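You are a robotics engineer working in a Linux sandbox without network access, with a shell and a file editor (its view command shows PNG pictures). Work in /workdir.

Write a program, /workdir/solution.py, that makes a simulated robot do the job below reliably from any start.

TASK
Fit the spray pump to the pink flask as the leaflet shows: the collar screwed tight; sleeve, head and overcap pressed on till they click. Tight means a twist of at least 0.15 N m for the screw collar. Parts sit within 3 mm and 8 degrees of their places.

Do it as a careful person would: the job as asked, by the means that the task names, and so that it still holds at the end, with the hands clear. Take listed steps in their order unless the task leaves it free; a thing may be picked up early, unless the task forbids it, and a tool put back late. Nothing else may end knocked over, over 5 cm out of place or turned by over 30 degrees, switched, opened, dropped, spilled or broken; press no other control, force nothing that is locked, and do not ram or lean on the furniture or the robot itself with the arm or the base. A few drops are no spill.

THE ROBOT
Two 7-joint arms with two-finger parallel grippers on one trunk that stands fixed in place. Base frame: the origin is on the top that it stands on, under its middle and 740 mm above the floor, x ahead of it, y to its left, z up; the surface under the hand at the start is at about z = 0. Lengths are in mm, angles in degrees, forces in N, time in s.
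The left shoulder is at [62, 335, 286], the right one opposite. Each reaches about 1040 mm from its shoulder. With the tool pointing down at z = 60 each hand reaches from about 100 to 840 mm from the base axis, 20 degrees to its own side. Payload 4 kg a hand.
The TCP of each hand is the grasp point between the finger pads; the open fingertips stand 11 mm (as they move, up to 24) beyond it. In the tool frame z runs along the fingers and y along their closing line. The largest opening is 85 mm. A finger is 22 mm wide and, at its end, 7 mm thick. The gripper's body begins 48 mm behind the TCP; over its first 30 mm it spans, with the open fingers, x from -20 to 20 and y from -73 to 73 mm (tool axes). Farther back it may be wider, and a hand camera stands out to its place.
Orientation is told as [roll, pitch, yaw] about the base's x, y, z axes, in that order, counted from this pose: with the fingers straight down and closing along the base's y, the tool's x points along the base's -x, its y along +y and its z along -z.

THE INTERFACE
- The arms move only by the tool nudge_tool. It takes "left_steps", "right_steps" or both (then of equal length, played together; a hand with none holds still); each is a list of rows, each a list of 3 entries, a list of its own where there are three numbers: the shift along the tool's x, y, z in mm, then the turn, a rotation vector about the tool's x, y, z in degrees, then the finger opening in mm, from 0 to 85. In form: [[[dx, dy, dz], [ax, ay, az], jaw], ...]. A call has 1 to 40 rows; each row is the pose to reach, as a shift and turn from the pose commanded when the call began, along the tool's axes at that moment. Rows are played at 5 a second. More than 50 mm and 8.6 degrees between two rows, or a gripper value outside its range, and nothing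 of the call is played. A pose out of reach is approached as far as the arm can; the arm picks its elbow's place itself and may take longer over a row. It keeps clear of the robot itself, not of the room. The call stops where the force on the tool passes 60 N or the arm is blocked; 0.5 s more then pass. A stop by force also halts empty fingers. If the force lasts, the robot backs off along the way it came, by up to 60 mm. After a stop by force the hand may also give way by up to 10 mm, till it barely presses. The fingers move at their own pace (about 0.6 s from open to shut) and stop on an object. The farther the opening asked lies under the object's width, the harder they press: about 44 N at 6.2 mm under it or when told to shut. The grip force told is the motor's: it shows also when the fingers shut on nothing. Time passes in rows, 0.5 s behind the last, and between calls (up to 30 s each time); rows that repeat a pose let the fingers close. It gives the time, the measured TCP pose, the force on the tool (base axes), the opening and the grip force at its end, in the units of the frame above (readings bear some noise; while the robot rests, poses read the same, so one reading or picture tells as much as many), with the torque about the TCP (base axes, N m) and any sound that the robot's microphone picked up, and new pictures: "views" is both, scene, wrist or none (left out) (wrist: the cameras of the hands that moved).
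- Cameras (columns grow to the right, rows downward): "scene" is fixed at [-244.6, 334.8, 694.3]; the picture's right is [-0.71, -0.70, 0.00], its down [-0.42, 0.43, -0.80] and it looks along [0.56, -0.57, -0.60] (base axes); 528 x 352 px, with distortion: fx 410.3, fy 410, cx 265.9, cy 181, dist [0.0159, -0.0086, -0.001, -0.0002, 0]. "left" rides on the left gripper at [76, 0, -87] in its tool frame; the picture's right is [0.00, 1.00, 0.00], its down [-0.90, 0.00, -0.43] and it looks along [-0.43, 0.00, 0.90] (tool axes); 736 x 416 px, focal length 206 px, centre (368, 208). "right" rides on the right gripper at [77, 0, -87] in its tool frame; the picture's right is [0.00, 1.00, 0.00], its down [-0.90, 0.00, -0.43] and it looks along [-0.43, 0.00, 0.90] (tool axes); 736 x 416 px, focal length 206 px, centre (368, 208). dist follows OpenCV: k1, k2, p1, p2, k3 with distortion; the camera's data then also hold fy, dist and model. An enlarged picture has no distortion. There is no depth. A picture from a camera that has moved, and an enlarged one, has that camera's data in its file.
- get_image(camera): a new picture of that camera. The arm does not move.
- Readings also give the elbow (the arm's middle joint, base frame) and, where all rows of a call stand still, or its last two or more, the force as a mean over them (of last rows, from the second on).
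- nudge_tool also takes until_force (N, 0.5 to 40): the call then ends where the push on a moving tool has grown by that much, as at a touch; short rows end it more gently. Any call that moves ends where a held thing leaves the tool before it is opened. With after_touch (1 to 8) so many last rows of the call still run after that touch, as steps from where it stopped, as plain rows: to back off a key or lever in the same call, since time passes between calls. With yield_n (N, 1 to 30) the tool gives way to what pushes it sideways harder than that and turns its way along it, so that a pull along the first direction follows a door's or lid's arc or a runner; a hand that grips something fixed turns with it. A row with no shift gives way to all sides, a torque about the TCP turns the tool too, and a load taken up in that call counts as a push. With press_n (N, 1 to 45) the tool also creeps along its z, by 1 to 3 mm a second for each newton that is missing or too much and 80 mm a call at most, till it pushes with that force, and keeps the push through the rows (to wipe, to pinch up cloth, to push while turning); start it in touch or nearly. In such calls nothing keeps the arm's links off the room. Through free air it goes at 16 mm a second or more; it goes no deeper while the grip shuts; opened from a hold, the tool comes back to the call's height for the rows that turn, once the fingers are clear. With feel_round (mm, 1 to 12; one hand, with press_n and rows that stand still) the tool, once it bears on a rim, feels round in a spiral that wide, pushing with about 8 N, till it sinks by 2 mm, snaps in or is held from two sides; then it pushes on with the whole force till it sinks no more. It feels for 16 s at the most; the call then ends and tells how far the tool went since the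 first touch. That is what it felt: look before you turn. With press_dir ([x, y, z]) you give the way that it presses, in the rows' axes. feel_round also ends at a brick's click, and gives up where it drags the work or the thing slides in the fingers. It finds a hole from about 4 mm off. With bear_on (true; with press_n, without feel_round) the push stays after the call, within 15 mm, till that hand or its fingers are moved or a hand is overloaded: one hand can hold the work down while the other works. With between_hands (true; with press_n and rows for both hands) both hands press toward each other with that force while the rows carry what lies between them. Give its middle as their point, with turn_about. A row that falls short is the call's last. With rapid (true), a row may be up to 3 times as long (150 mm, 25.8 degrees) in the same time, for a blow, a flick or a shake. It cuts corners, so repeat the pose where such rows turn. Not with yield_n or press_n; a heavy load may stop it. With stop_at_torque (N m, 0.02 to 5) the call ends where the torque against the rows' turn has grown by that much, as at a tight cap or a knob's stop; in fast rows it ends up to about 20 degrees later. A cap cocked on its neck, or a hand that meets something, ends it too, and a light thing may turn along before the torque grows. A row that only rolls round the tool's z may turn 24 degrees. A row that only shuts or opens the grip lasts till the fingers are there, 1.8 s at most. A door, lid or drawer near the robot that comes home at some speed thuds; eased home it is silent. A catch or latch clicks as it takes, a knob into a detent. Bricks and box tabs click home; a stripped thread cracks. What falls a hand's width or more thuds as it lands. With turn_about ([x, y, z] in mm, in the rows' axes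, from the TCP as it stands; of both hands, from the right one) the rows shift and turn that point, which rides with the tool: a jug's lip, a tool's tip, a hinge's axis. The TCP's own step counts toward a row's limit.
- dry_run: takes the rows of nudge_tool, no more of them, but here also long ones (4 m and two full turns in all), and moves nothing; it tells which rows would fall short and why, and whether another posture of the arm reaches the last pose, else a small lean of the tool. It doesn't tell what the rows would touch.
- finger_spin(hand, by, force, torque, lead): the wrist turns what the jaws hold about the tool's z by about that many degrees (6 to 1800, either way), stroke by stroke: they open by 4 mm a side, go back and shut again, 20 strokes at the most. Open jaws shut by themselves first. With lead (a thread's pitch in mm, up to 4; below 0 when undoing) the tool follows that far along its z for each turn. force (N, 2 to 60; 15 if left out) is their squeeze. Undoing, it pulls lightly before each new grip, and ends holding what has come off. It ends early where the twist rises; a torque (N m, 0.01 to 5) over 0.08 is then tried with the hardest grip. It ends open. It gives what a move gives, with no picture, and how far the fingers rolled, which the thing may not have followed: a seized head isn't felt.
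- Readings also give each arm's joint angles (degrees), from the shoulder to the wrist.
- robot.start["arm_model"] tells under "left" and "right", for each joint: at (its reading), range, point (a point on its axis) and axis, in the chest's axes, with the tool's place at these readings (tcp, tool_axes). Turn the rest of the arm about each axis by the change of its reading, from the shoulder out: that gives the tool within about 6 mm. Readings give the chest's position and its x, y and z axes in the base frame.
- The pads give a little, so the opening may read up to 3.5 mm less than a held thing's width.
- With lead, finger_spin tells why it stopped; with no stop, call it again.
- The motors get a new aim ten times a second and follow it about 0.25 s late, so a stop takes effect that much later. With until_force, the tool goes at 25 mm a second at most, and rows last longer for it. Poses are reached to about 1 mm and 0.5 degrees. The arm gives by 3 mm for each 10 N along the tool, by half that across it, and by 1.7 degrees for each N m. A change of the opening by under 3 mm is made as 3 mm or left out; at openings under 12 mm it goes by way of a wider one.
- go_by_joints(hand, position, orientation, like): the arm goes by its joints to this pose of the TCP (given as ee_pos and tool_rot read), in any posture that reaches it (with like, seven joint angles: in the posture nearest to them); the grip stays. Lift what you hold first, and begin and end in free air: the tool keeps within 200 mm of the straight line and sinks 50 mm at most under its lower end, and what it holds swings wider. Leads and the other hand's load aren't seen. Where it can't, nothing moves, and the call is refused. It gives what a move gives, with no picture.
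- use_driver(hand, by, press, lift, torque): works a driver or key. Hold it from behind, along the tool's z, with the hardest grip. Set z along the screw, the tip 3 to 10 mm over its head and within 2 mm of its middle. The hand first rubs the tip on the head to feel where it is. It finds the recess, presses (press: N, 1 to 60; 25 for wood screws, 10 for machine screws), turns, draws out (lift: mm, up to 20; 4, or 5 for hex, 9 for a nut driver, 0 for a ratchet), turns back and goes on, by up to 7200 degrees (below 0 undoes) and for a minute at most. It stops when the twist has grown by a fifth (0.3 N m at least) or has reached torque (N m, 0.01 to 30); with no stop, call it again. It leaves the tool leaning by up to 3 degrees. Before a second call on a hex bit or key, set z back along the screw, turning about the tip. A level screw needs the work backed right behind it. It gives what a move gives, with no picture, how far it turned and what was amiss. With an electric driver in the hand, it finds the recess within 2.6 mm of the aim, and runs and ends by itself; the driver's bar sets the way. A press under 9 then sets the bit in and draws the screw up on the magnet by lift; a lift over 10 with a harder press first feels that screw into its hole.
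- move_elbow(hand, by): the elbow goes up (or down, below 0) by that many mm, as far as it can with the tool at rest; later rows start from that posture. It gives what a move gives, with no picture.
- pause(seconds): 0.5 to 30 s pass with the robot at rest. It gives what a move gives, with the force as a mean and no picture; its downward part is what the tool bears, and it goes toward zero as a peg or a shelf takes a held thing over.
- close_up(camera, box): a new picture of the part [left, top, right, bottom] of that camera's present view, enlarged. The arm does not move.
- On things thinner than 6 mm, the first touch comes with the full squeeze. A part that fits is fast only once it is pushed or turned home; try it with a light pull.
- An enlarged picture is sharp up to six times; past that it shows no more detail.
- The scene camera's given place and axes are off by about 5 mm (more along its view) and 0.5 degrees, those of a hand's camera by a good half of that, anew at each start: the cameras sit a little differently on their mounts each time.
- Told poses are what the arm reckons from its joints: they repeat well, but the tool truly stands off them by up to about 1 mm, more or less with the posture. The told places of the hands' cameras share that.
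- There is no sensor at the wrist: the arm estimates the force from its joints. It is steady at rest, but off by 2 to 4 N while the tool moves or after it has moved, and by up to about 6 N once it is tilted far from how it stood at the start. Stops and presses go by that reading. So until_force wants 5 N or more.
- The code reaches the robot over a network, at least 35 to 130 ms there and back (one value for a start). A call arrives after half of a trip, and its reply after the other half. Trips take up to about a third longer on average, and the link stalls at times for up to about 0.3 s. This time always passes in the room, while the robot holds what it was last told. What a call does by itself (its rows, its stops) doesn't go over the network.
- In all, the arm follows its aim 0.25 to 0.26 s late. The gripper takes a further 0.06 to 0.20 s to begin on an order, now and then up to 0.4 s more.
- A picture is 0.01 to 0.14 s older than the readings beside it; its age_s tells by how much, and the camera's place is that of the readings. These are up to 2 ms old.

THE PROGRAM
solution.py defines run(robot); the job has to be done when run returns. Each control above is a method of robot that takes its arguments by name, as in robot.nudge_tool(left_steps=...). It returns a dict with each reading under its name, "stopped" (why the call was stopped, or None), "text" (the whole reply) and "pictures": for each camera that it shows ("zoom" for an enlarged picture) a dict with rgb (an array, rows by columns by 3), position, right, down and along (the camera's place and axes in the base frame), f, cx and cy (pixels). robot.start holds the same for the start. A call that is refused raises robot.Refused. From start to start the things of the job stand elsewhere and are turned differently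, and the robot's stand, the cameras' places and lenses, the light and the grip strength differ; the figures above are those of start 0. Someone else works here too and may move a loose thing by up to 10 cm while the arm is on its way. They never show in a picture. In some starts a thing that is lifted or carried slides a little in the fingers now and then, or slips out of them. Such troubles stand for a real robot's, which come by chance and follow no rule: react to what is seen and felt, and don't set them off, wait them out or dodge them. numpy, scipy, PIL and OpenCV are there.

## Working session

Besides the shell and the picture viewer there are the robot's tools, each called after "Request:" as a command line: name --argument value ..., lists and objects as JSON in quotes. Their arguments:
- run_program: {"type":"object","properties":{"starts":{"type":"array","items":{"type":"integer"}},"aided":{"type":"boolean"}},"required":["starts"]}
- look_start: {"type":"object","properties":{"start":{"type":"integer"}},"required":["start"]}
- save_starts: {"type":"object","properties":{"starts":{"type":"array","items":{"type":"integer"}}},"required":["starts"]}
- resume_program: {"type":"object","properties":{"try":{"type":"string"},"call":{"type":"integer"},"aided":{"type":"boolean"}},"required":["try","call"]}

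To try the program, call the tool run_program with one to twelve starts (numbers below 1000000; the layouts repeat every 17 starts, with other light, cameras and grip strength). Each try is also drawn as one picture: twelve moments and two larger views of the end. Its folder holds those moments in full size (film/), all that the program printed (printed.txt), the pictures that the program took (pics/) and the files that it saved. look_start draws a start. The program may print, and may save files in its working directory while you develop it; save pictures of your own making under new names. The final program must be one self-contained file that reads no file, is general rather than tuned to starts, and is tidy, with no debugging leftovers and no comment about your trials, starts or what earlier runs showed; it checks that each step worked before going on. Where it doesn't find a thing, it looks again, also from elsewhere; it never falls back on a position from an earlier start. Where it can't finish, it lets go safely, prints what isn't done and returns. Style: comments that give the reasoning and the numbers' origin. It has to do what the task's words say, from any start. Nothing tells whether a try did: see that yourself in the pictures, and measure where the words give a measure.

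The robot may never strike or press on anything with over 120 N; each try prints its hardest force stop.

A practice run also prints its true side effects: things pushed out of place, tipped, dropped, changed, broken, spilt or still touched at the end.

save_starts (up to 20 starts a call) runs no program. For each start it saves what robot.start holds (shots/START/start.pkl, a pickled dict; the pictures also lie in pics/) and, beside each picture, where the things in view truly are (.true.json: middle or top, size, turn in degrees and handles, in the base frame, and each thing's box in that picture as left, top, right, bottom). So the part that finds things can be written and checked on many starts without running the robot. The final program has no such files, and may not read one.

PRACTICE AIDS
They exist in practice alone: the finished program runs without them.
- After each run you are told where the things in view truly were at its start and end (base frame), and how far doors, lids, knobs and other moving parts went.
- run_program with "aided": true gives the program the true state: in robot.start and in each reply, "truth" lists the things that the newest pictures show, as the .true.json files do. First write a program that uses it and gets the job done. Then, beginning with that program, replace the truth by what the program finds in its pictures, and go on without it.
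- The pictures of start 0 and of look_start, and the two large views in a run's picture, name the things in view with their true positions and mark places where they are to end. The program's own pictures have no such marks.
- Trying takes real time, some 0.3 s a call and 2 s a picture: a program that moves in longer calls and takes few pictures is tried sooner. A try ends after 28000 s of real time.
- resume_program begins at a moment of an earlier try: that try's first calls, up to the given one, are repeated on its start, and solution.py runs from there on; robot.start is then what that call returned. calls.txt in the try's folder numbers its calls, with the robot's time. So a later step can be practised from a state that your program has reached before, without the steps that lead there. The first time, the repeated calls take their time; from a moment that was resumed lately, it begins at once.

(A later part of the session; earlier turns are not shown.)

View /workdir/pics/scenes0.png

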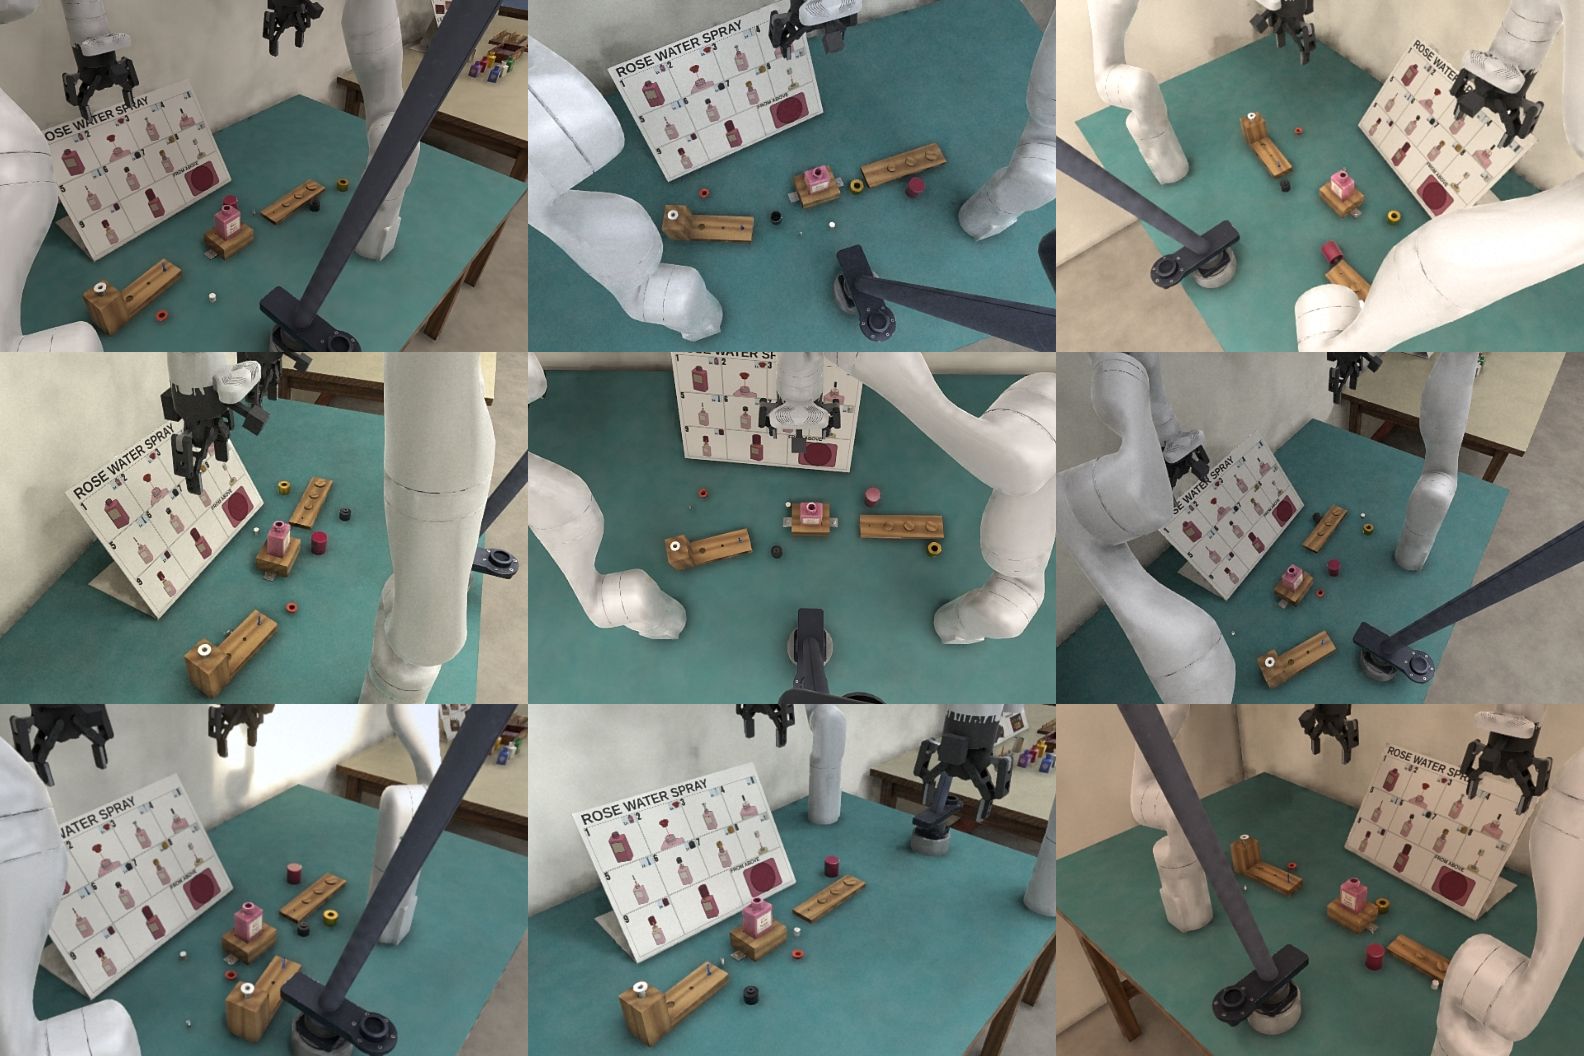

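View /workdir/pics/scenes1.png

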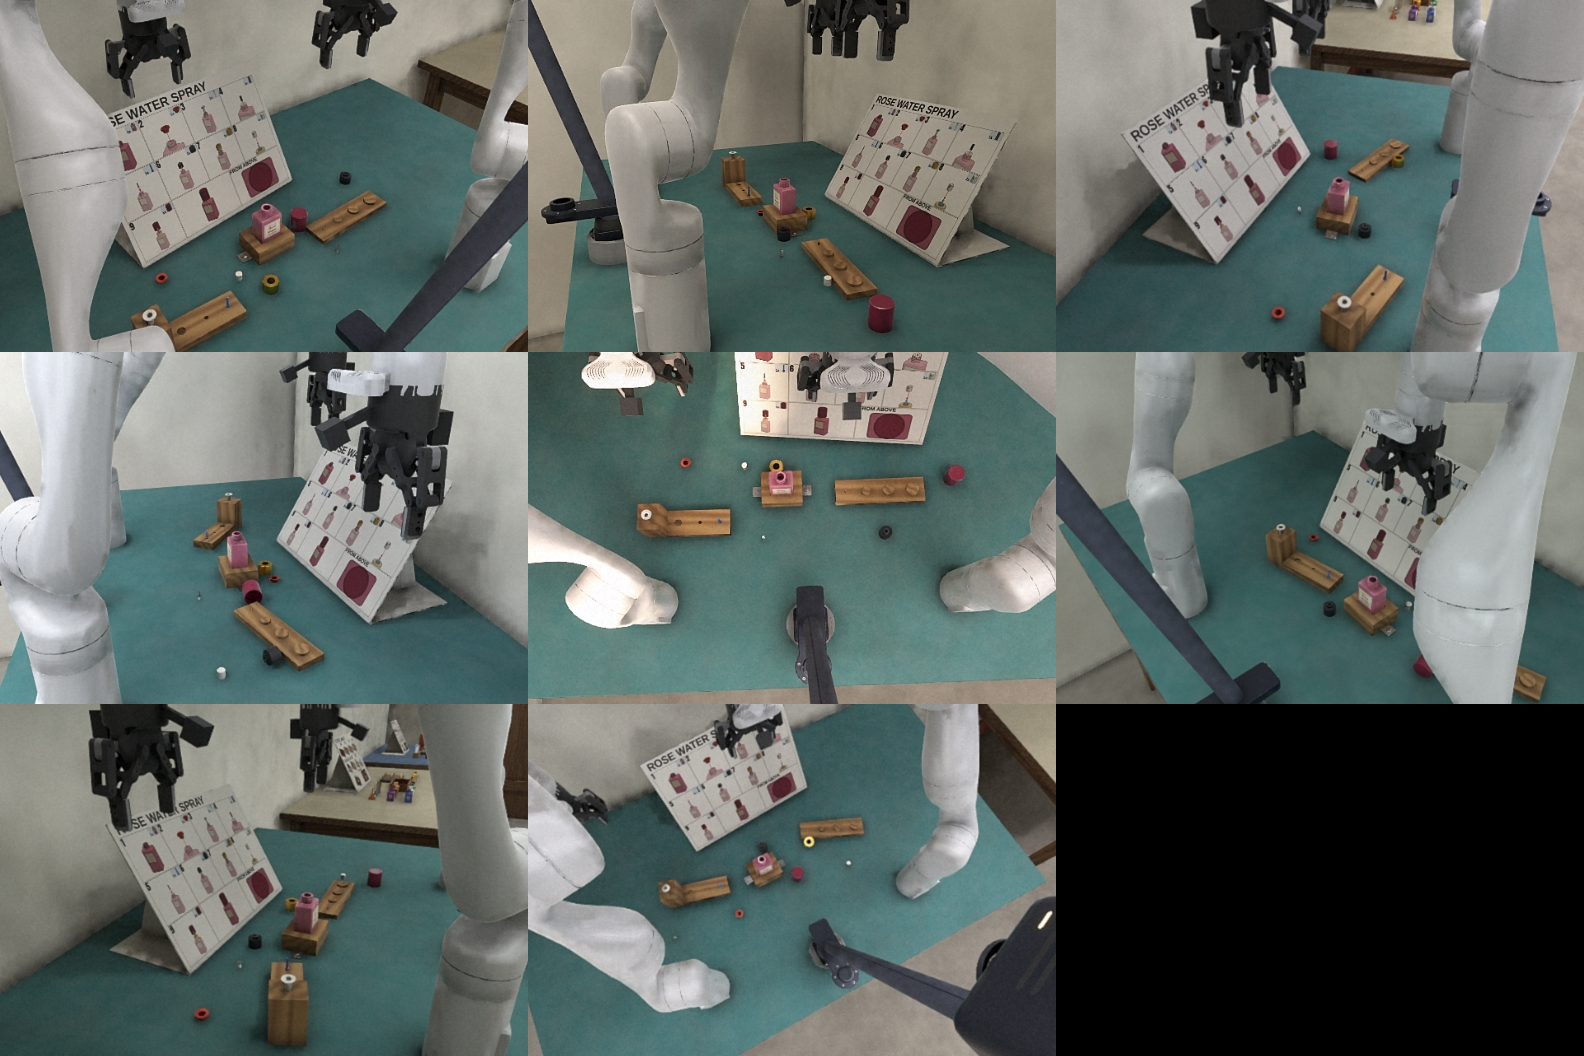

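```bash
cd /workdir; mkdir -p dev; cat > dev/truth.py <<'E'
import json
def truth(s):
    T={}
    for c in ['scene','left','right']:
        for t in json.load(open(f'/workdir/shots/{s}/pics/000_{c}.true.json'))['things']:
            T[t['name']]=t
    return T
E
cd dev; python3 -c "
from truth import truth
TT=[truth(s) for s in range(17)]
for n in TT[0]:
    print(n)
    for s,T in enumerate(TT):
        if n in T:
            t=T[n]; print('  ',s,[int(v) for v in t['centre']],int(t['yaw']),'tilt',t['tilt'],[int(v) for v in t['foot_top_z']], '' if t['size']==TT[0][n]['size'] else t['size'], {k:v for k,v in t.items() if k not in('name','centre','size','yaw','tilt','foot_top_z','box')} or '')
        else: print('  ',s,'-')
print(set(n for T in TT for n in T))
"
```

```text
neck seal
   0 [237, 129, 5] 41 tilt 0 [0, 10]  
   1 [326, 252, 5] 110 tilt 0 [0, 10]  
   2 [417, 214, 5] -134 tilt 0 [0, 10]  
   3 [276, 174, 5] -76 tilt 0 [0, 10]  
   4 [370, 267, 5] 78 tilt 0 [0, 10]  
   5 [228, -76, 5] -111 tilt 0 [0, 10]  
   6 [217, -10, 5] -89 tilt 0 [0, 10]  
   7 [577, 37, 5] 99 tilt 0 [0, 10]  
   8 [350, 291, 5] -102 tilt 0 [0, 10]  
   9 [394, 169, 5] 45 tilt 0 [0, 10]  
   10 [320, 74, 5] 131 tilt 0 [0, 10]  
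   11 [337, 322, 5] 33 tilt 0 [0, 10]  
   12 [423, 7, 5] -148 tilt 0 [0, 10]  
   13 [375, 268, 5] 45 tilt 0 [0, 10]  
   14 [410, 323, 5] -106 tilt 0 [0, 10]  
   15 [432, 383, 5] 70 tilt 0 [0, 10]  
   16 [215, 176, 5] -170 tilt 0 [0, 10]  
pump body
   0 [302, 201, 54] -82 tilt 1 [8, 100]  
   1 [261, 320, 54] -111 tilt 1 [8, 100]  
   2 [302, 272, 54] -96 tilt 1 [8, 100]  
   3 [360, 375, 54] -107 tilt 0 [8, 100]  
   4 [207, 300, 54] -74 tilt 1 [8, 100]  
   5 [205, 169, 54] -117 tilt 1 [8, 100]  
   6 [116, 53, 54] -77 tilt 1 [8, 100]  
   7 [875, -22, 54] -174 tilt 1 [8, 100]  
   8 [271, 376, 54] -84 tilt 1 [8, 100]  
   9 [261, 244, 54] -92 tilt 1 [8, 100]  
   10 [317, 301, 54] -90 tilt 1 [8, 100]  
   11 [218, 333, 54] -111 tilt 1 [8, 100]  
   12 [394, 350, 54] -127 tilt 1 [8, 100]  
   13 [233, 327, 54] -91 tilt 1 [8, 100]  
   14 [308, 314, 54] -76 tilt 1 [8, 100]  
   15 [296, 365, 54] -70 tilt 1 [8, 100]  
   16 [350, 322, 54] -104 tilt 1 [8, 100]  
pump spring
   0 [330, -210, 9] -87 tilt 0 [0, 18]  
   1 [157, 71, 9] 103 tilt 0 [0, 18]  
   2 -
   3 [374, 272, 3] -53 tilt 90 [-1, 7]  
   4 [330, 294, 9] -178 tilt 0 [0, 18]  
   5 [359, 146, 9] -109 tilt 0 [0, 18]  
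   6 [194, 120, 9] -30 tilt 0 [0, 18]  
   7 [692, -55, 9] -24 tilt 0 [0, 18]  
   8 -
   9 -
   10 [287, -141, 9] 36 tilt 0 [0, 18]  
   11 -
   12 [251, -23, 9] -84 tilt 0 [0, 18]  
   13 [192, 95, 9] 156 tilt 0 [0, 18]  
   14 -
   15 [436, 237, 9] 131 tilt 0 [0, 18]  
   16 [239, 371, 9] -75 tilt 0 [0, 18]  
pump piston
   0 [320, 64, 30] -82 tilt 0 [16, 44]  
   1 [211, 191, 30] -111 tilt 0 [16, 44]  
   2 [287, 134, 30] -96 tilt 0 [16, 44]  
   3 [319, 242, 30] -107 tilt 0 [16, 44]  
   4 [244, 167, 30] -74 tilt 0 [16, 44]  
   5 -
   6 [146, -82, 30] -77 tilt 0 [16, 44]  
   7 [738, -37, 30] -174 tilt 0 [16, 44]  
   8 [285, 238, 30] -84 tilt 0 [16, 44]  
   9 [256, 106, 30] -92 tilt 0 [16, 44]  
   10 [318, 162, 30] -90 tilt 0 [16, 44]  
   11 [169, 204, 30] -111 tilt 0 [16, 44]  
   12 -
   13 [230, 189, 30] -91 tilt 0 [16, 44]  
   14 [341, 179, 30] -76 tilt 0 [16, 44]  
   15 [343, 234, 30] -70 tilt 0 [16, 44]  
   16 [316, 188, 30] -104 tilt 0 [16, 44]  
screw collar
   0 [236, -340, 13] -33 tilt 0 [0, 25]  
   1 [211, 112, 13] -135 tilt 180 [0, 25]  
   2 [262, 76, 13] -25 tilt 0 [0, 25]  
   3 [247, -146, 13] 54 tilt 0 [0, 25]  
   4 [221, 80, 13] 73 tilt 0 [0, 25]  
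   5 [388, -306, 17] -46 tilt 27 [-3, 37]  
   6 [188, -206, 13] 122 tilt 0 [0, 25]  
   7 [715, 51, 13] -129 tilt 0 [0, 25]  
   8 [221, -308, 13] -126 tilt 0 [0, 25]  
   9 [413, -335, 13] 45 tilt 0 [0, 25]  
   10 [322, -66, 13] -99 tilt 0 [0, 25]  
   11 [233, 81, 13] 3 tilt 0 [0, 25]  
   12 [337, -254, 14] 105 tilt 90 [-4, 32]  
   13 [193, -175, 13] 24 tilt 0 [0, 25]  
   14 [288, 111, 13] 103 tilt 0 [0, 25]  
   15 [440, 154, 13] 18 tilt 0 [0, 25]  
   16 [373, 19, 13] 64 tilt 0 [0, 25]  
collar sleeve
   0 [236, -462, 11] -110 tilt 0 [0, 23]  
   1 [222, -91, 11] 104 tilt 0 [0, 23]  
   2 [408, -181, 11] -24 tilt 0 [0, 23]  
   3 [424, -194, 11] -171 tilt 0 [0, 23]  
   4 [232, -293, 11] 112 tilt 0 [0, 23]  
   5 [218, -354, 11] 125 tilt 0 [0, 23]  
   6 [163, -273, 11] 159 tilt 0 [0, 23]  
   7 [524, -108, 11] -102 tilt 0 [0, 23]  
   8 [368, 14, 11] 71 tilt 0 [0, 23]  
   9 [255, 10, 11] 48 tilt 0 [0, 23]  
   10 [418, 17, 11] -93 tilt 0 [0, 23]  
   11 [202, -193, 11] -81 tilt 0 [0, 23]  
   12 [416, 56, 11] -68 tilt 0 [0, 23]  
   13 [353, 61, 11] -102 tilt 0 [0, 23]  
   14 [278, -239, 11] 123 tilt 0 [0, 23]  
   15 [425, -33, 11] -165 tilt 0 [0, 23]  
   16 [321, -115, 17] -20 tilt 27 [0, 35]  
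spray head
   0 [201, 32, 7] -144 tilt 0 [0, 14]  
   1 [154, -4, 7] 14 tilt 0 [0, 14]  
   2 [193, -285, 19] -90 tilt 0 [12, 26]  
   3 [430, -14, 7] 78 tilt 0 [0, 14]  
   4 [341, 55, 7] -102 tilt 0 [0, 14]  
   5 [262, -399, 7] -40 tilt 0 [0, 14]  
   6 [328, 13, 7] 14 tilt 0 [0, 14]  
   7 [526, -12, 7] -124 tilt 0 [0, 14]  
   8 [246, -196, 7] -146 tilt 0 [0, 14]  
   9 [312, 45, 7] -94 tilt 0 [0, 14]  
   10 [325, -259, 7] -173 tilt 0 [0, 14]  
   11 [327, -9, 6] -90 tilt 90 [-2, 14]  
   12 [252, -264, 7] 161 tilt 0 [0, 14]  
   13 [362, 133, 7] -85 tilt 0 [0, 14]  
   14 [429, 13, 7] -92 tilt 0 [0, 14]  
   15 [354, -264, 7] 128 tilt 0 [0, 14]  
   16 -
spray overcap
   0 [382, -177, 21] 67 tilt 0 [0, 41]  
   1 [173, -216, 21] 50 tilt 0 [0, 41]  
   2 [226, -154, 18] 170 tilt 90 [-7, 43]  
   3 [276, -14, 21] 139 tilt 0 [0, 41]  
   4 [360, -150, 21] 70 tilt 0 [0, 41]  
   5 [235, -163, 21] -77 tilt 0 [0, 41]  
   6 [323, -350, 21] -151 tilt 0 [0, 41]  
   7 [291, -110, 21] -158 tilt 0 [0, 41]  
   8 [218, -71, 21] -63 tilt 0 [0, 41]  
   9 [357, -141, 21] -50 tilt 0 [0, 41]  
   10 [345, -388, 21] -139 tilt 0 [0, 41]  
   11 [381, -181, 21] 74 tilt 0 [0, 41]  
   12 [356, -54, 18] -6 tilt 90 [-8, 45]  
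   13 [315, -336, 21] 155 tilt 0 [0, 41]  
   14 [340, -116, 19] 104 tilt 90 [-7, 45]  
   15 [267, -255, 21] 144 tilt 0 [0, 41]  
   16 [240, -32, 21] -135 tilt 0 [0, 41]  
leaflet
   0 [569, -53, 133] -88 tilt 0 [0, 265]  
   1 [508, 131, 133] -82 tilt 0 [0, 265]  
   2 [617, -107, 133] -104 tilt 0 [0, 265]  
   3 [580, 71, 133] -98 tilt 0 [0, 265]  
   4 [546, 104, 133] -95 tilt 0 [0, 265]  
   5 [547, -122, 133] -87 tilt 0 [0, 265]  
   6 [490, -6, 133] -85 tilt 0 [0, 265]  
   7 [587, -255, 133] 176 tilt 0 [0, 265]  
   8 [591, 29, 133] -96 tilt 0 [0, 265]  
   9 [562, -12, 133] -83 tilt 0 [0, 265]  
   10 [623, -72, 133] -87 tilt 0 [0, 265]  
   11 [559, 26, 133] -98 tilt 0 [0, 265]  
   12 [615, 20, 133] -83 tilt 0 [0, 265]  
   13 [514, -77, 133] -96 tilt 0 [0, 265]  
   14 [556, 148, 133] -88 tilt 0 [0, 265]  
   15 [591, 78, 133] -93 tilt 0 [0, 265]  
   16 [577, 11, 133] -84 tilt 0 [0, 265]  
square spray flask
   0 [300, -100, 58] -90 tilt 0 [8, 108]  
   1 [250, 0, 58] -90 tilt 0 [8, 108]  
   2 [350, -50, 58] -90 tilt 0 [8, 108]  
   3 [350, 50, 58] -90 tilt 0 [8, 108]  
   4 [300, 0, 58] -90 tilt 0 [8, 108]  
   5 [300, -50, 58] -90 tilt 0 [8, 108]  
   6 [250, -100, 58] -90 tilt 0 [8, 108]  
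   7 [600, -50, 58] 180 tilt 0 [8, 108]  
   8 [300, 50, 58] -90 tilt 0 [8, 108]  
   9 [350, -50, 58] -90 tilt 0 [8, 108]  
   10 [350, 0, 58] -90 tilt 0 [8, 108]  
   11 [300, 50, 58] -90 tilt 0 [8, 108]  
   12 [350, 50, 58] -90 tilt 0 [8, 108]  
   13 [300, 50, 58] -90 tilt 0 [8, 108]  
   14 [350, 50, 58] -90 tilt 0 [8, 108]  
   15 [350, 100, 58] -90 tilt 0 [8, 108]  
   16 [300, 50, 58] -90 tilt 0 [8, 108]  
closure holder
   0 [290, -320, 9] -90 tilt 0 [0, 17]  
   1 [240, -220, 9] -90 tilt 0 [0, 17]  
   2 [213, -282, 9] -87 tilt 0 [0, 17]  
   3 [340, -170, 9] -90 tilt 0 [0, 17]  
   4 [290, -220, 9] -90 tilt 0 [0, 17]  
   5 [342, -289, 9] -89 tilt 0 [0, 17]  
   6 [240, -320, 9] -90 tilt 0 [0, 17]  
   7 [380, -40, 9] -180 tilt 0 [0, 17]  
   8 [290, -170, 9] -90 tilt 0 [0, 17]  
   9 [314, -246, 9] -88 tilt 0 [0, 17]  
   10 [363, -217, 9] -93 tilt 0 [0, 17]  
   11 [250, -195, 9] -115 tilt 0 [0, 17]  
   12 [367, -184, 9] -70 tilt 0 [0, 17]  
   13 [290, -170, 9] -90 tilt 0 [0, 17]  
   14 [436, -188, 9] -71 tilt 0 [0, 17]  
   15 [340, -120, 9] -90 tilt 0 [0, 17]  
   16 [330, -204, 9] -113 tilt 0 [0, 17]  
pump holder
   0 [311, 134, 41] -82 tilt 0 [0, 82]  
   1 [236, 257, 41] -111 tilt 0 [0, 82]  
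   2 [295, 204, 41] -96 tilt 0 [0, 82]  
   3 [339, 309, 41] -107 tilt 0 [0, 82]  
   4 [225, 234, 41] -74 tilt 0 [0, 82]  
   5 -
   6 -
   7 -
   8 [278, 308, 41] -84 tilt 0 [0, 82]  
   9 [258, 176, 41] -92 tilt 0 [0, 82]  
   10 [317, 232, 41] -90 tilt 0 [0, 82]  
   11 [194, 269, 41] -111 tilt 0 [0, 82]  
   12 [352, 296, 41] -127 tilt 0 [0, 82]  
   13 [232, 259, 41] -91 tilt 0 [0, 82]  
   14 [324, 247, 41] -76 tilt 0 [0, 82]  
   15 [319, 300, 41] -70 tilt 0 [0, 82]  
   16 [333, 255, 41] -104 tilt 0 [0, 82]  
{'leaflet', 'pump piston', 'spray head', 'collar sleeve', 'screw collar', 'pump holder', 'spray overcap', 'pump spring', 'neck seal', 'closure holder', 'pump body', 'square spray flask'}
```

```bash
cd /workdir; cat > dev/base.py <<'E'
import numpy as np, cv2, json, pickle, os
from scipy.spatial.transform import Rotation as Rot
R0 = np.diag([-1.0, 1.0, -1.0])
def rpy2R(r): return Rot.from_euler('xyz', r, degrees=True).as_matrix() @ R0
def R2rpy(R): return Rot.from_matrix(R @ R0).as_euler('xyz', degrees=True)
class Arm:
    def __init__(s, robot, side):
        s.robot, s.side = robot, side
        s.read(robot.start); s.p, s.R = s.mp.copy(), s.mR.copy(); s.jaw = min(85,robot.start[side+'_gripper_width'])
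    def read(s, r):
        s.last = r
        s.mp = np.array(r[s.side+'_ee_pos'], float); s.mR = rpy2R(r[s.side+'_tool_rot'])
    def sync(s): s.p, s.R = s.mp.copy(), s.mR.copy()
    def go(s, p=None, R=None, jaw=None, step=45, astep=8, hold=0, **kw):
        p = s.p if p is None else np.array(p, float); R = s.R if R is None else R
        jaw = s.jaw if jaw is None else jaw
        while True:
            d = s.R.T @ (p - s.p); a = Rot.from_matrix(s.R.T @ R).as_rotvec(degrees=True)
            n = max(1, int(np.ceil(max(np.linalg.norm(d)/step, np.linalg.norm(a)/astep))))
            m = min(n, 40-hold)
            rows = [[(d*i/n).tolist(), (a*i/n).tolist(), float(jaw)] for i in range(1, m+1)]
            rows += [rows[-1]]*hold
            r = s.robot.nudge_tool(**{s.side+'_steps': rows}, **kw)
            s.read(r); s.jaw = jaw
            if r['stopped']:
                s.sync(); return r
            s.p = s.p + s.R @ d*m/n; s.R = s.R @ Rot.from_rotvec(a*m/n, degrees=True).as_matrix()
            if m == n: return r
def proj(pic, P):
    d = np.asarray(P, float) - pic['position']; z = d @ pic['along']
    return np.stack([pic['cx'] + pic['f']*(d @ pic['right'])/z, pic['cy'] + pic['f']*(d @ pic['down'])/z], -1)
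def zoom_at(robot, cam, pic, P, w=122, h=69):
    u, v = proj(pic, P)
    l = int(np.clip(u-w/2, 0, 736-w)); t = int(np.clip(v-h/2, 0, 416-h))
    return robot.close_up(camera=cam, box=[l, t, l+w, t+h])
E
cat > dev/x1.py <<'E'
def run(robot):
    print(os.getcwd(), os.listdir('.'))
    L, R = Arm(robot,'left'), Arm(robot,'right')
    print(robot.start.keys())
    r = L.go([380,-53,260], rpy2R([0,-25,0]), views='wrist')
    print(r['text']); print(r.keys())
    pic = r['pictures']['left']
    for box in ([150,20,586,330],[200,30,370,180],[370,30,540,180],[150,170,370,330],[370,170,590,330]):
        z = robot.close_up(camera='left', box=box); print(z['text']); 
        print({k:(v if k!='rgb' else v.shape) for k,v in z['pictures']['zoom'].items()})
E
cat dev/base.py dev/x1.py > solution.py
```

```text
(no output)
```

Request:
run_program --starts '[0]' --aided true

```text
start 0: the program ran to its end; ended at 2 s after 6 calls; force stops 0; side effects: none; picture: runs/003_start0/film.png
truly, at the start (base frame, mm): neck seal middle [237.0, 129.0, 5.0], turned 41.0 degrees; pump body middle [302.0, 201.0, 54.0], turned -82.0 degrees; pump spring middle [330.0, -210.0, 9.0], turned -87.0 degrees; pump piston middle [320.0, 64.0, 30.0], turned -82.0 degrees; screw collar middle [236.0, -340.0, 13.0], turned -33.0 degrees; collar sleeve middle [236.0, -462.0, 11.0], turned -110.0 degrees; spray head middle [201.0, 32.0, 7.0], turned -144.0 degrees; spray overcap middle [382.0, -177.0, 21.0], turned 67.0 degrees; leaflet middle [569.0, -53.0, 133.0], turned -88.0 degrees; square spray flask middle [300.0, -100.0, 58.0], turned -90.0 degrees; closure holder middle [290.0, -320.0, 9.0], turned -90.0 degrees; pump holder middle [311.0, 134.0, 41.0],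 turned -82.0 degrees
truly, at the end (base frame, mm): neck seal middle [237.0, 129.0, 5.0], turned 41.0 degrees; pump body middle [302.0, 201.0, 54.0], turned -82.0 degrees; pump spring middle [330.0, -210.0, 9.0], turned -87.0 degrees; pump piston middle [320.0, 64.0, 30.0], turned -82.0 degrees; screw collar middle [236.0, -340.0, 13.0], turned -33.0 degrees; collar sleeve middle [236.0, -462.0, 11.0], turned -110.0 degrees; spray head middle [201.0, 32.0, 7.0], turned -144.0 degrees; spray overcap middle [382.0, -177.0, 21.0], turned 67.0 degrees; square spray flask middle [300.0, -100.0, 58.0], turned -90.0 degrees; leaflet middle [569.0, -53.0, 133.0], turned -88.0 degrees; pump holder middle [311.0, 134.0, 41.0], turned -82.0 degrees; closure holder middle [290.0, -320.0, 9.0], turned -90.0 degrees
20.3, -5.7, 96.2, 30.0, 55.7, 100.2]
left_elbow: [139.0, 207.1, 680.9]
right_ee_pos: [433.8, -432.0, 356.2]
right_tool_rot: [-0.1, 0.0, 0.0]
right_force: [-0.3, -0.3, 0.5]
right_wrist_torque: [0.06, -0.05, 0.0]
right_gripper_width: 85.0
right_finger_force: 0.1
right_joint angles: [38.8, 19.3, 76.0, 87.7, -18.7, 87.5, -142.8]
right_elbow: [179.0, -246.9, 680.8]
left joints allow a turn about the tool's z of: [80.0, -330.0]
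chest position: [0.0, 0.1, 285.9]
chest axes: [[1.0, 0.0, 0.0], [0.0, 1.0, 0.0], [0.0, 0.0, 1.0]]
dict_keys(['stopped', 'text', 'time', 'left_ee_pos', 'left_tool_rot', 'left_force', 'left_wrist_torque', 'left_gripper_width', 'left_finger_force', 'left_joint angles', 'left_elbow', 'right_ee_pos', 'right_tool_rot', 'right_force', 'right_wrist_torque', 'right_gripper_width', 'right_finger_force', 'right_joint angles', 'right_elbow', "left joints allow a turn about the tool's z of", 'chest position', 'chest axes', 'truth', 'pictures'])
1.34 times; it has an f, cx and cy of its own
{'position': array([274.9, -51.8, 306.4]), 'right': array([ 0.0036,  1.    , -0.0024]), 'down': array([ 6.356e-01, -4.000e-04,  7.720e-01]), 'along': array([ 0.772 , -0.0042, -0.6356]), 'f': 275.8, 'cx': 368.0, 'cy': 252.3, 'age_s': 0.037, 'rgb': (416, 736, 3)}
2.77 times; it has an f, cx and cy of its own
{'position': array([274.9, -51.7, 306.4]), 'right': array([ 0.0038,  1.    , -0.0022]), 'down': array([ 6.359e-01, -7.000e-04,  7.718e-01]), 'along': array([ 0.7718, -0.0043, -0.6359]), 'f': 570.0, 'cx': 598.2, 'cy': 493.7, 'age_s': 0.03, 'rgb': (416, 736, 3)}
2.77 times; it has an f, cx and cy of its own
{'position': array([274.9, -51.7, 306.5]), 'right': array([ 0.0039,  1.    , -0.0023]), 'down': array([ 6.361e-01, -7.000e-04,  7.717e-01]), 'along': array([ 0.7716, -0.0044, -0.6361]), 'f': 570.0, 'cx': 126.7, 'cy': 493.7, 'age_s': 0.024, 'rgb': (416, 736, 3)}
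2.60 times; it has an f, cx and cy of its own
{'position': array([275. , -51.8, 306.6]), 'right': array([ 0.0039,  1.    , -0.0025]), 'down': array([ 6.362e-01, -5.000e-04,  7.716e-01]), 'along': array([ 0.7716, -0.0045, -0.6362]), 'f': 534.3, 'cx': 648.8, 'cy': 98.8, 'age_s': 0.041, 'rgb': (416, 736, 3)}
2.60 times; it has an f, cx and cy of its own
{'position': array([275.1, -51.7, 306.7]), 'right': array([ 0.0038,  1.    , -0.0025]), 'down': array([ 6.364e-01, -5.000e-04,  7.714e-01]), 'along': array([ 0.7714, -0.0045, -0.6364]), 'f': 534.3, 'cx': 76.8, 'cy': 98.8, 'age_s': 0.024, 'rgb': (416, 736, 3)}
```

```bash
cd /workdir/runs/003_start0; ls -R . | head -50; head -c 1500 printed.txt; cat calls.txt | cut -c1-300
```

```text
.:
calls.txt
film
film.png
pics
printed.txt
solution.py

./film:
00_0s.png
01_0s.png
02_0s.png
03_0s.png
04_0s.png
05_0s.png
06_2s.png
07_2s.png
08_2s.png
09_2s.png
10_2s.png
11_2s.png

./pics:
000_left.json
000_left.png
000_right.json
000_right.png
000_scene.json
000_scene.png
001_left.json
001_left.png
002_zoom.json
002_zoom.png
003_zoom.json
003_zoom.png
004_zoom.json
004_zoom.png
005_zoom.json
005_zoom.png
006_zoom.json
006_zoom.png
/workdir/runs/003_start0 ['.link', 'solution.py', 'printed.txt', 'pics']
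dict_keys(['stopped', 'text', 'time', 'left_ee_pos', 'left_tool_rot', 'left_force', 'left_wrist_torque', 'left_gripper_width', 'left_finger_force', 'left_joint angles', 'left_elbow', 'right_ee_pos', 'right_tool_rot', 'right_force', 'right_wrist_torque', 'right_gripper_width', 'right_finger_force', 'right_joint angles', 'right_elbow', 'chest position', 'chest axes', 'truth', 'pictures', 'arm_model'])
time: 1.6
left_ee_pos: [380.3, -53.2, 260.5]
left_tool_rot: [-0.2, -25.1, -0.1]
left_force: [1.7, 0.5, -0.2]
left_wrist_torque: [-0.12, 0.14, 0.11]
left_gripper_width: 85.0
left_finger_force: 0.0
left_joint angles: [59.3, 20.3, -5.7, 96.2, 30.0, 55.7, 100.2]
left_elbow: [139.0, 207.1, 680.9]
right_ee_pos: [433.8, -432.0, 356.2]
right_tool_rot: [-0.1, 0.0, 0.0]
right_force: [-0.3, -0.3, 0.5]
right_wrist_torque: [0.06, -0.05, 0.0]
right_gripper_width: 85.0
right_finger_force: 0.1
right_joint angles: [38.8, 19.3, 76.0, 87.7, -18.7, 87.5, -142.8]
right_elbow: [179.0, -246.9, 680.8]
left joints allow a turn about the tool's z of: [80.0, -330.0]
chest position: [0.0, 0.1, 285.9]
chest axes: [[1.0, 0.0, 0.0], [0.0, 1.0, 0.0], [0.0, 0.0, 1.0]]
dict_keys(['stopped', 'text', 'time', 'left_ee_pos', 'left_tool_rot', 'left_force', 'left_wrist_torque', 'left_gripper_width', 'left_finger_force', 'left_joint angles', 'left_elbow', 'right_ee_pos', 'right_tool_rot', 'right_force', 'right_wrist_torque', 'right_gripper_width', '1 1.6 s nudge_tool
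2 1.7 s close_up
3 1.8 s close_up
4 1.8 s close_up
5 1.9 s close_up
6 1.9 s close_up
```

```bash
cd /workdir; cat > dev/mont.py <<'E'
#!/usr/bin/env python3
"""mont.py out cols scale rot files..."""
import sys, cv2, numpy as np, os
out, cols, sc, rot = sys.argv[1], int(sys.argv[2]), float(sys.argv[3]), int(sys.argv[4])
ims=[]
for f in sys.argv[5:]:
    im=cv2.imread(f)
    if rot: im=im[::-1,::-1].copy()
    im=cv2.resize(im,None,fx=sc,fy=sc,interpolation=cv2.INTER_AREA if sc<1 else cv2.INTER_CUBIC)
    cv2.putText(im,os.path.basename(f)[:-4],(3,14),0,0.45,(0,255,255),1,cv2.LINE_AA)
    ims.append(im)
H=max(i.shape[0] for i in ims); W=max(i.shape[1] for i in ims)
ims=[cv2.copyMakeBorder(i,0,H-i.shape[0],0,W-i.shape[1],0) for i in ims]
while len(ims)%cols: ims.append(ims[0]*0)
cv2.imwrite(out,np.vstack([np.hstack(ims[i:i+cols]) for i in range(0,len(ims),cols)]))
E
chmod +x dev/mont.py; dev/mont.py pics/m.png 2 1 1 runs/003_start0/pics/00[1-6]*.png
```

```text
(no output)
```

View /workdir/pics/m.png

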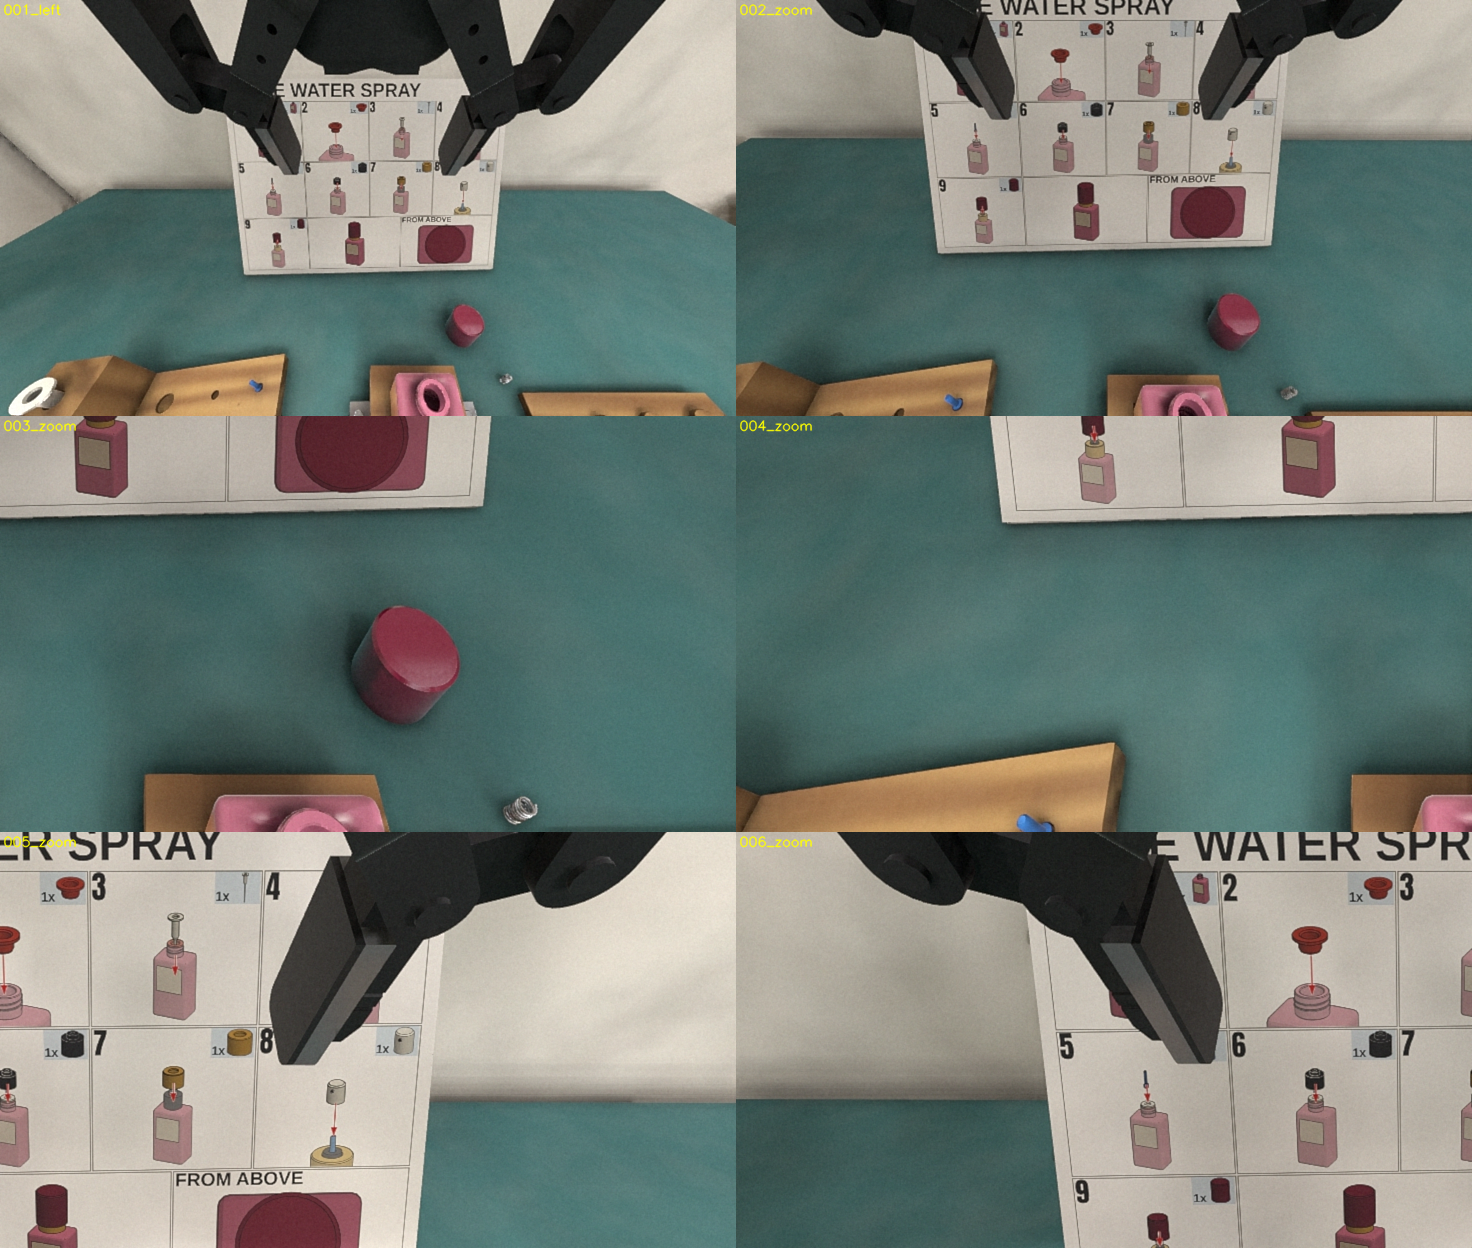

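```bash
cd /workdir; cat >> dev/base.py <<'E'
CAM = np.array([76.5, 0, -87.0]); ALONG = np.array([-0.43, 0, 0.903])
def look_pose(P, dist, yaw, elev):
    """tool pose so that the camera looks at P from dist, heading yaw, elevation elev (90: straight down)"""
    R = Rot.from_euler('z', yaw, degrees=True).as_matrix() @ Rot.from_euler('y', -(90-elev-25.45), degrees=True).as_matrix() @ R0
    c = np.asarray(P, float) - R @ ALONG * dist
    return c - R @ CAM, R
def T(robot, name, r=None):
    for t in (r or robot.start)['truth']:
        if t['name'] == name: return t
E
cat > dev/x1.py <<'E'
def run(robot):
    L, R = Arm(robot,'left'), Arm(robot,'right')
    r = L.go([400,-53,290], rpy2R([0,-45,0]), views='wrist', hold=2)
    pic = r['pictures']['left']
    # leaflet plane from rough figures
    for z,x in ((205,575),(130,535),(50,495)):
        for y in (70,-10,-95,-175):
            zoom_at(robot,'left',pic,[x,y,z],w=130,h=100)
E
cat dev/base.py dev/x1.py > solution.py
```

```text
(no output)
```

Request:
run_program --starts '[0]' --aided true

```text
start 0: the program ran to its end; ended at 3 s after 13 calls; force stops 0; side effects: none; picture: runs/004_start0/film.png
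truly, at the start (base frame, mm): neck seal middle [237.0, 129.0, 5.0], turned 41.0 degrees; pump body middle [302.0, 201.0, 54.0], turned -82.0 degrees; pump spring middle [330.0, -210.0, 9.0], turned -87.0 degrees; pump piston middle [320.0, 64.0, 30.0], turned -82.0 degrees; screw collar middle [236.0, -340.0, 13.0], turned -33.0 degrees; collar sleeve middle [236.0, -462.0, 11.0], turned -110.0 degrees; spray head middle [201.0, 32.0, 7.0], turned -144.0 degrees; spray overcap middle [382.0, -177.0, 21.0], turned 67.0 degrees; leaflet middle [569.0, -53.0, 133.0], turned -88.0 degrees; square spray flask middle [300.0, -100.0, 58.0], turned -90.0 degrees; closure holder middle [290.0, -320.0, 9.0], turned -90.0 degrees; pump holder middle [311.0, 134.0, 41.0], turned -82.0 degrees
truly, at the end (base frame, mm): neck seal middle [237.0, 129.0, 5.0], turned 41.0 degrees; pump body middle [302.0, 201.0, 54.0], turned -82.0 degrees; pump piston middle [320.0, 64.0, 30.0], turned -82.0 degrees; screw collar middle [236.0, -340.0, 13.0], turned -33.0 degrees; collar sleeve middle [236.0, -462.0, 11.0], turned -110.0 degrees; spray head middle [201.0, 32.0, 7.0], turned -144.0 degrees; spray overcap middle [382.0, -177.0, 21.0], turned 67.0 degrees; leaflet middle [569.0, -53.0, 133.0], turned -88.0 degrees; square spray flask middle [300.0, -100.0, 58.0], turned -90.0 degrees; pump holder middle [311.0, 134.0, 41.0], turned -82.0 degrees; closure holder middle [290.0, -320.0, 9.0], turned -90.0 degrees
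```

```bash
cd /workdir; dev/mont.py pics/m.png 3 0.72 1 runs/004_start0/pics/*zoom.png
```

```text
(no output)
```

View /workdir/pics/m.png

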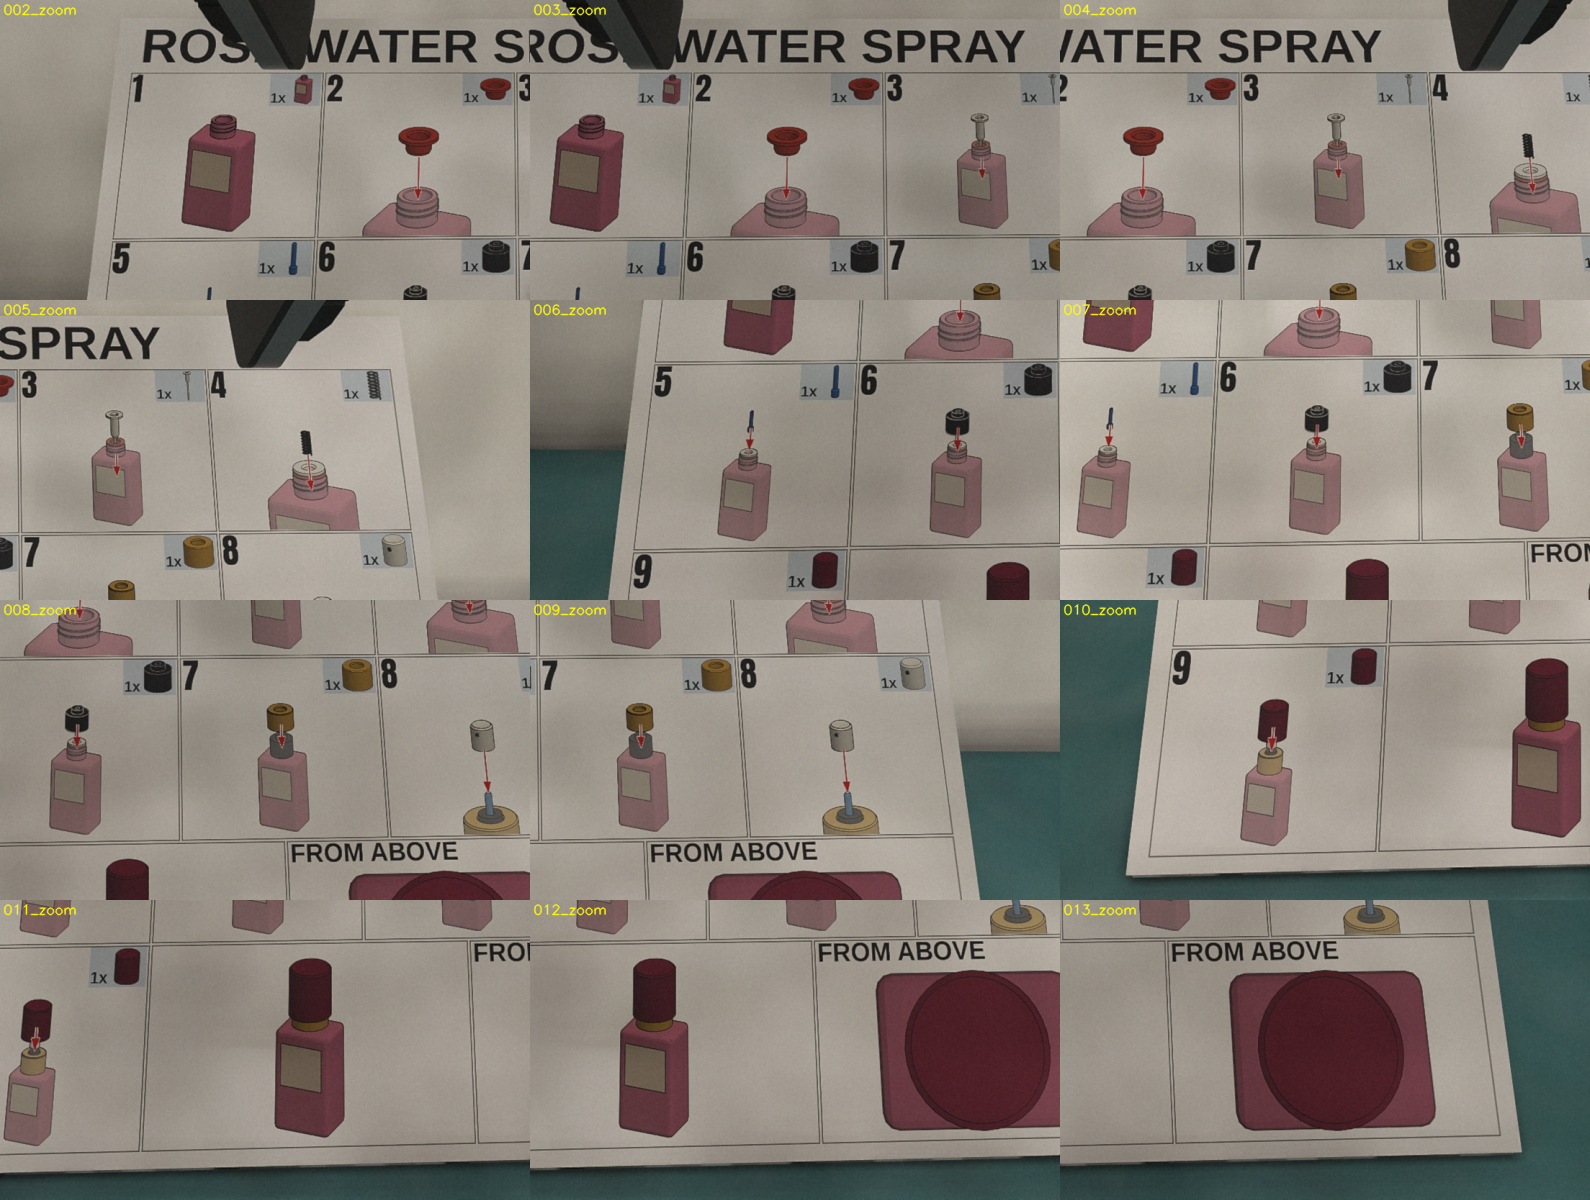

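```bash
cd /workdir; cat > dev/x1.py <<'E'
def run(robot):
    L, R = Arm(robot,'left'), Arm(robot,'right')
    TT = {t['name']:t for t in robot.start['truth']}
    def look(A, name, P, dist, yaw, elev, w=122):
        p, Rm = look_pose(P, dist, yaw, elev)
        A.go([A.p[0],A.p[1],max(A.p[2],200)])
        A.go([p[0],p[1],max(p[2],200)], Rm)
        r = A.go(p, Rm, views='wrist', hold=3)
        pic = r['pictures'][A.side]
        zoom_at(robot, A.side, pic, P, w=w, h=int(w*0.566))
        print(name, elev, p.round(), r['stopped'], A.mp)
    for n in ['neck seal','pump body','pump piston','spray head','square spray flask']:
        t = TT[n]; P = np.array(t['centre']); P[2] = t['foot_top_z'][1]
        look(L, n, P, 150, 0, 85)
        P[2] = t['foot_top_z'][1] - min(t['size'][2]/2, 10)
        look(L, n, P, 190, -20, 35)
    L.go([L.p[0],L.p[1],300]); L.go([350,300,300], rpy2R([0,0,0]))
    for n in ['pump spring','screw collar','collar sleeve','spray overcap']:
        t = TT[n]; P = np.array(t['centre']); P[2] = t['foot_top_z'][1]
        look(R, n, P, 150, 0, 85)
        P[2] = t['foot_top_z'][1] - min(t['size'][2]/2, 20)
        look(R, n, P, 200, 0, 35)
E
cat dev/base.py dev/x1.py > solution.py
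```

```text
(no output)
```

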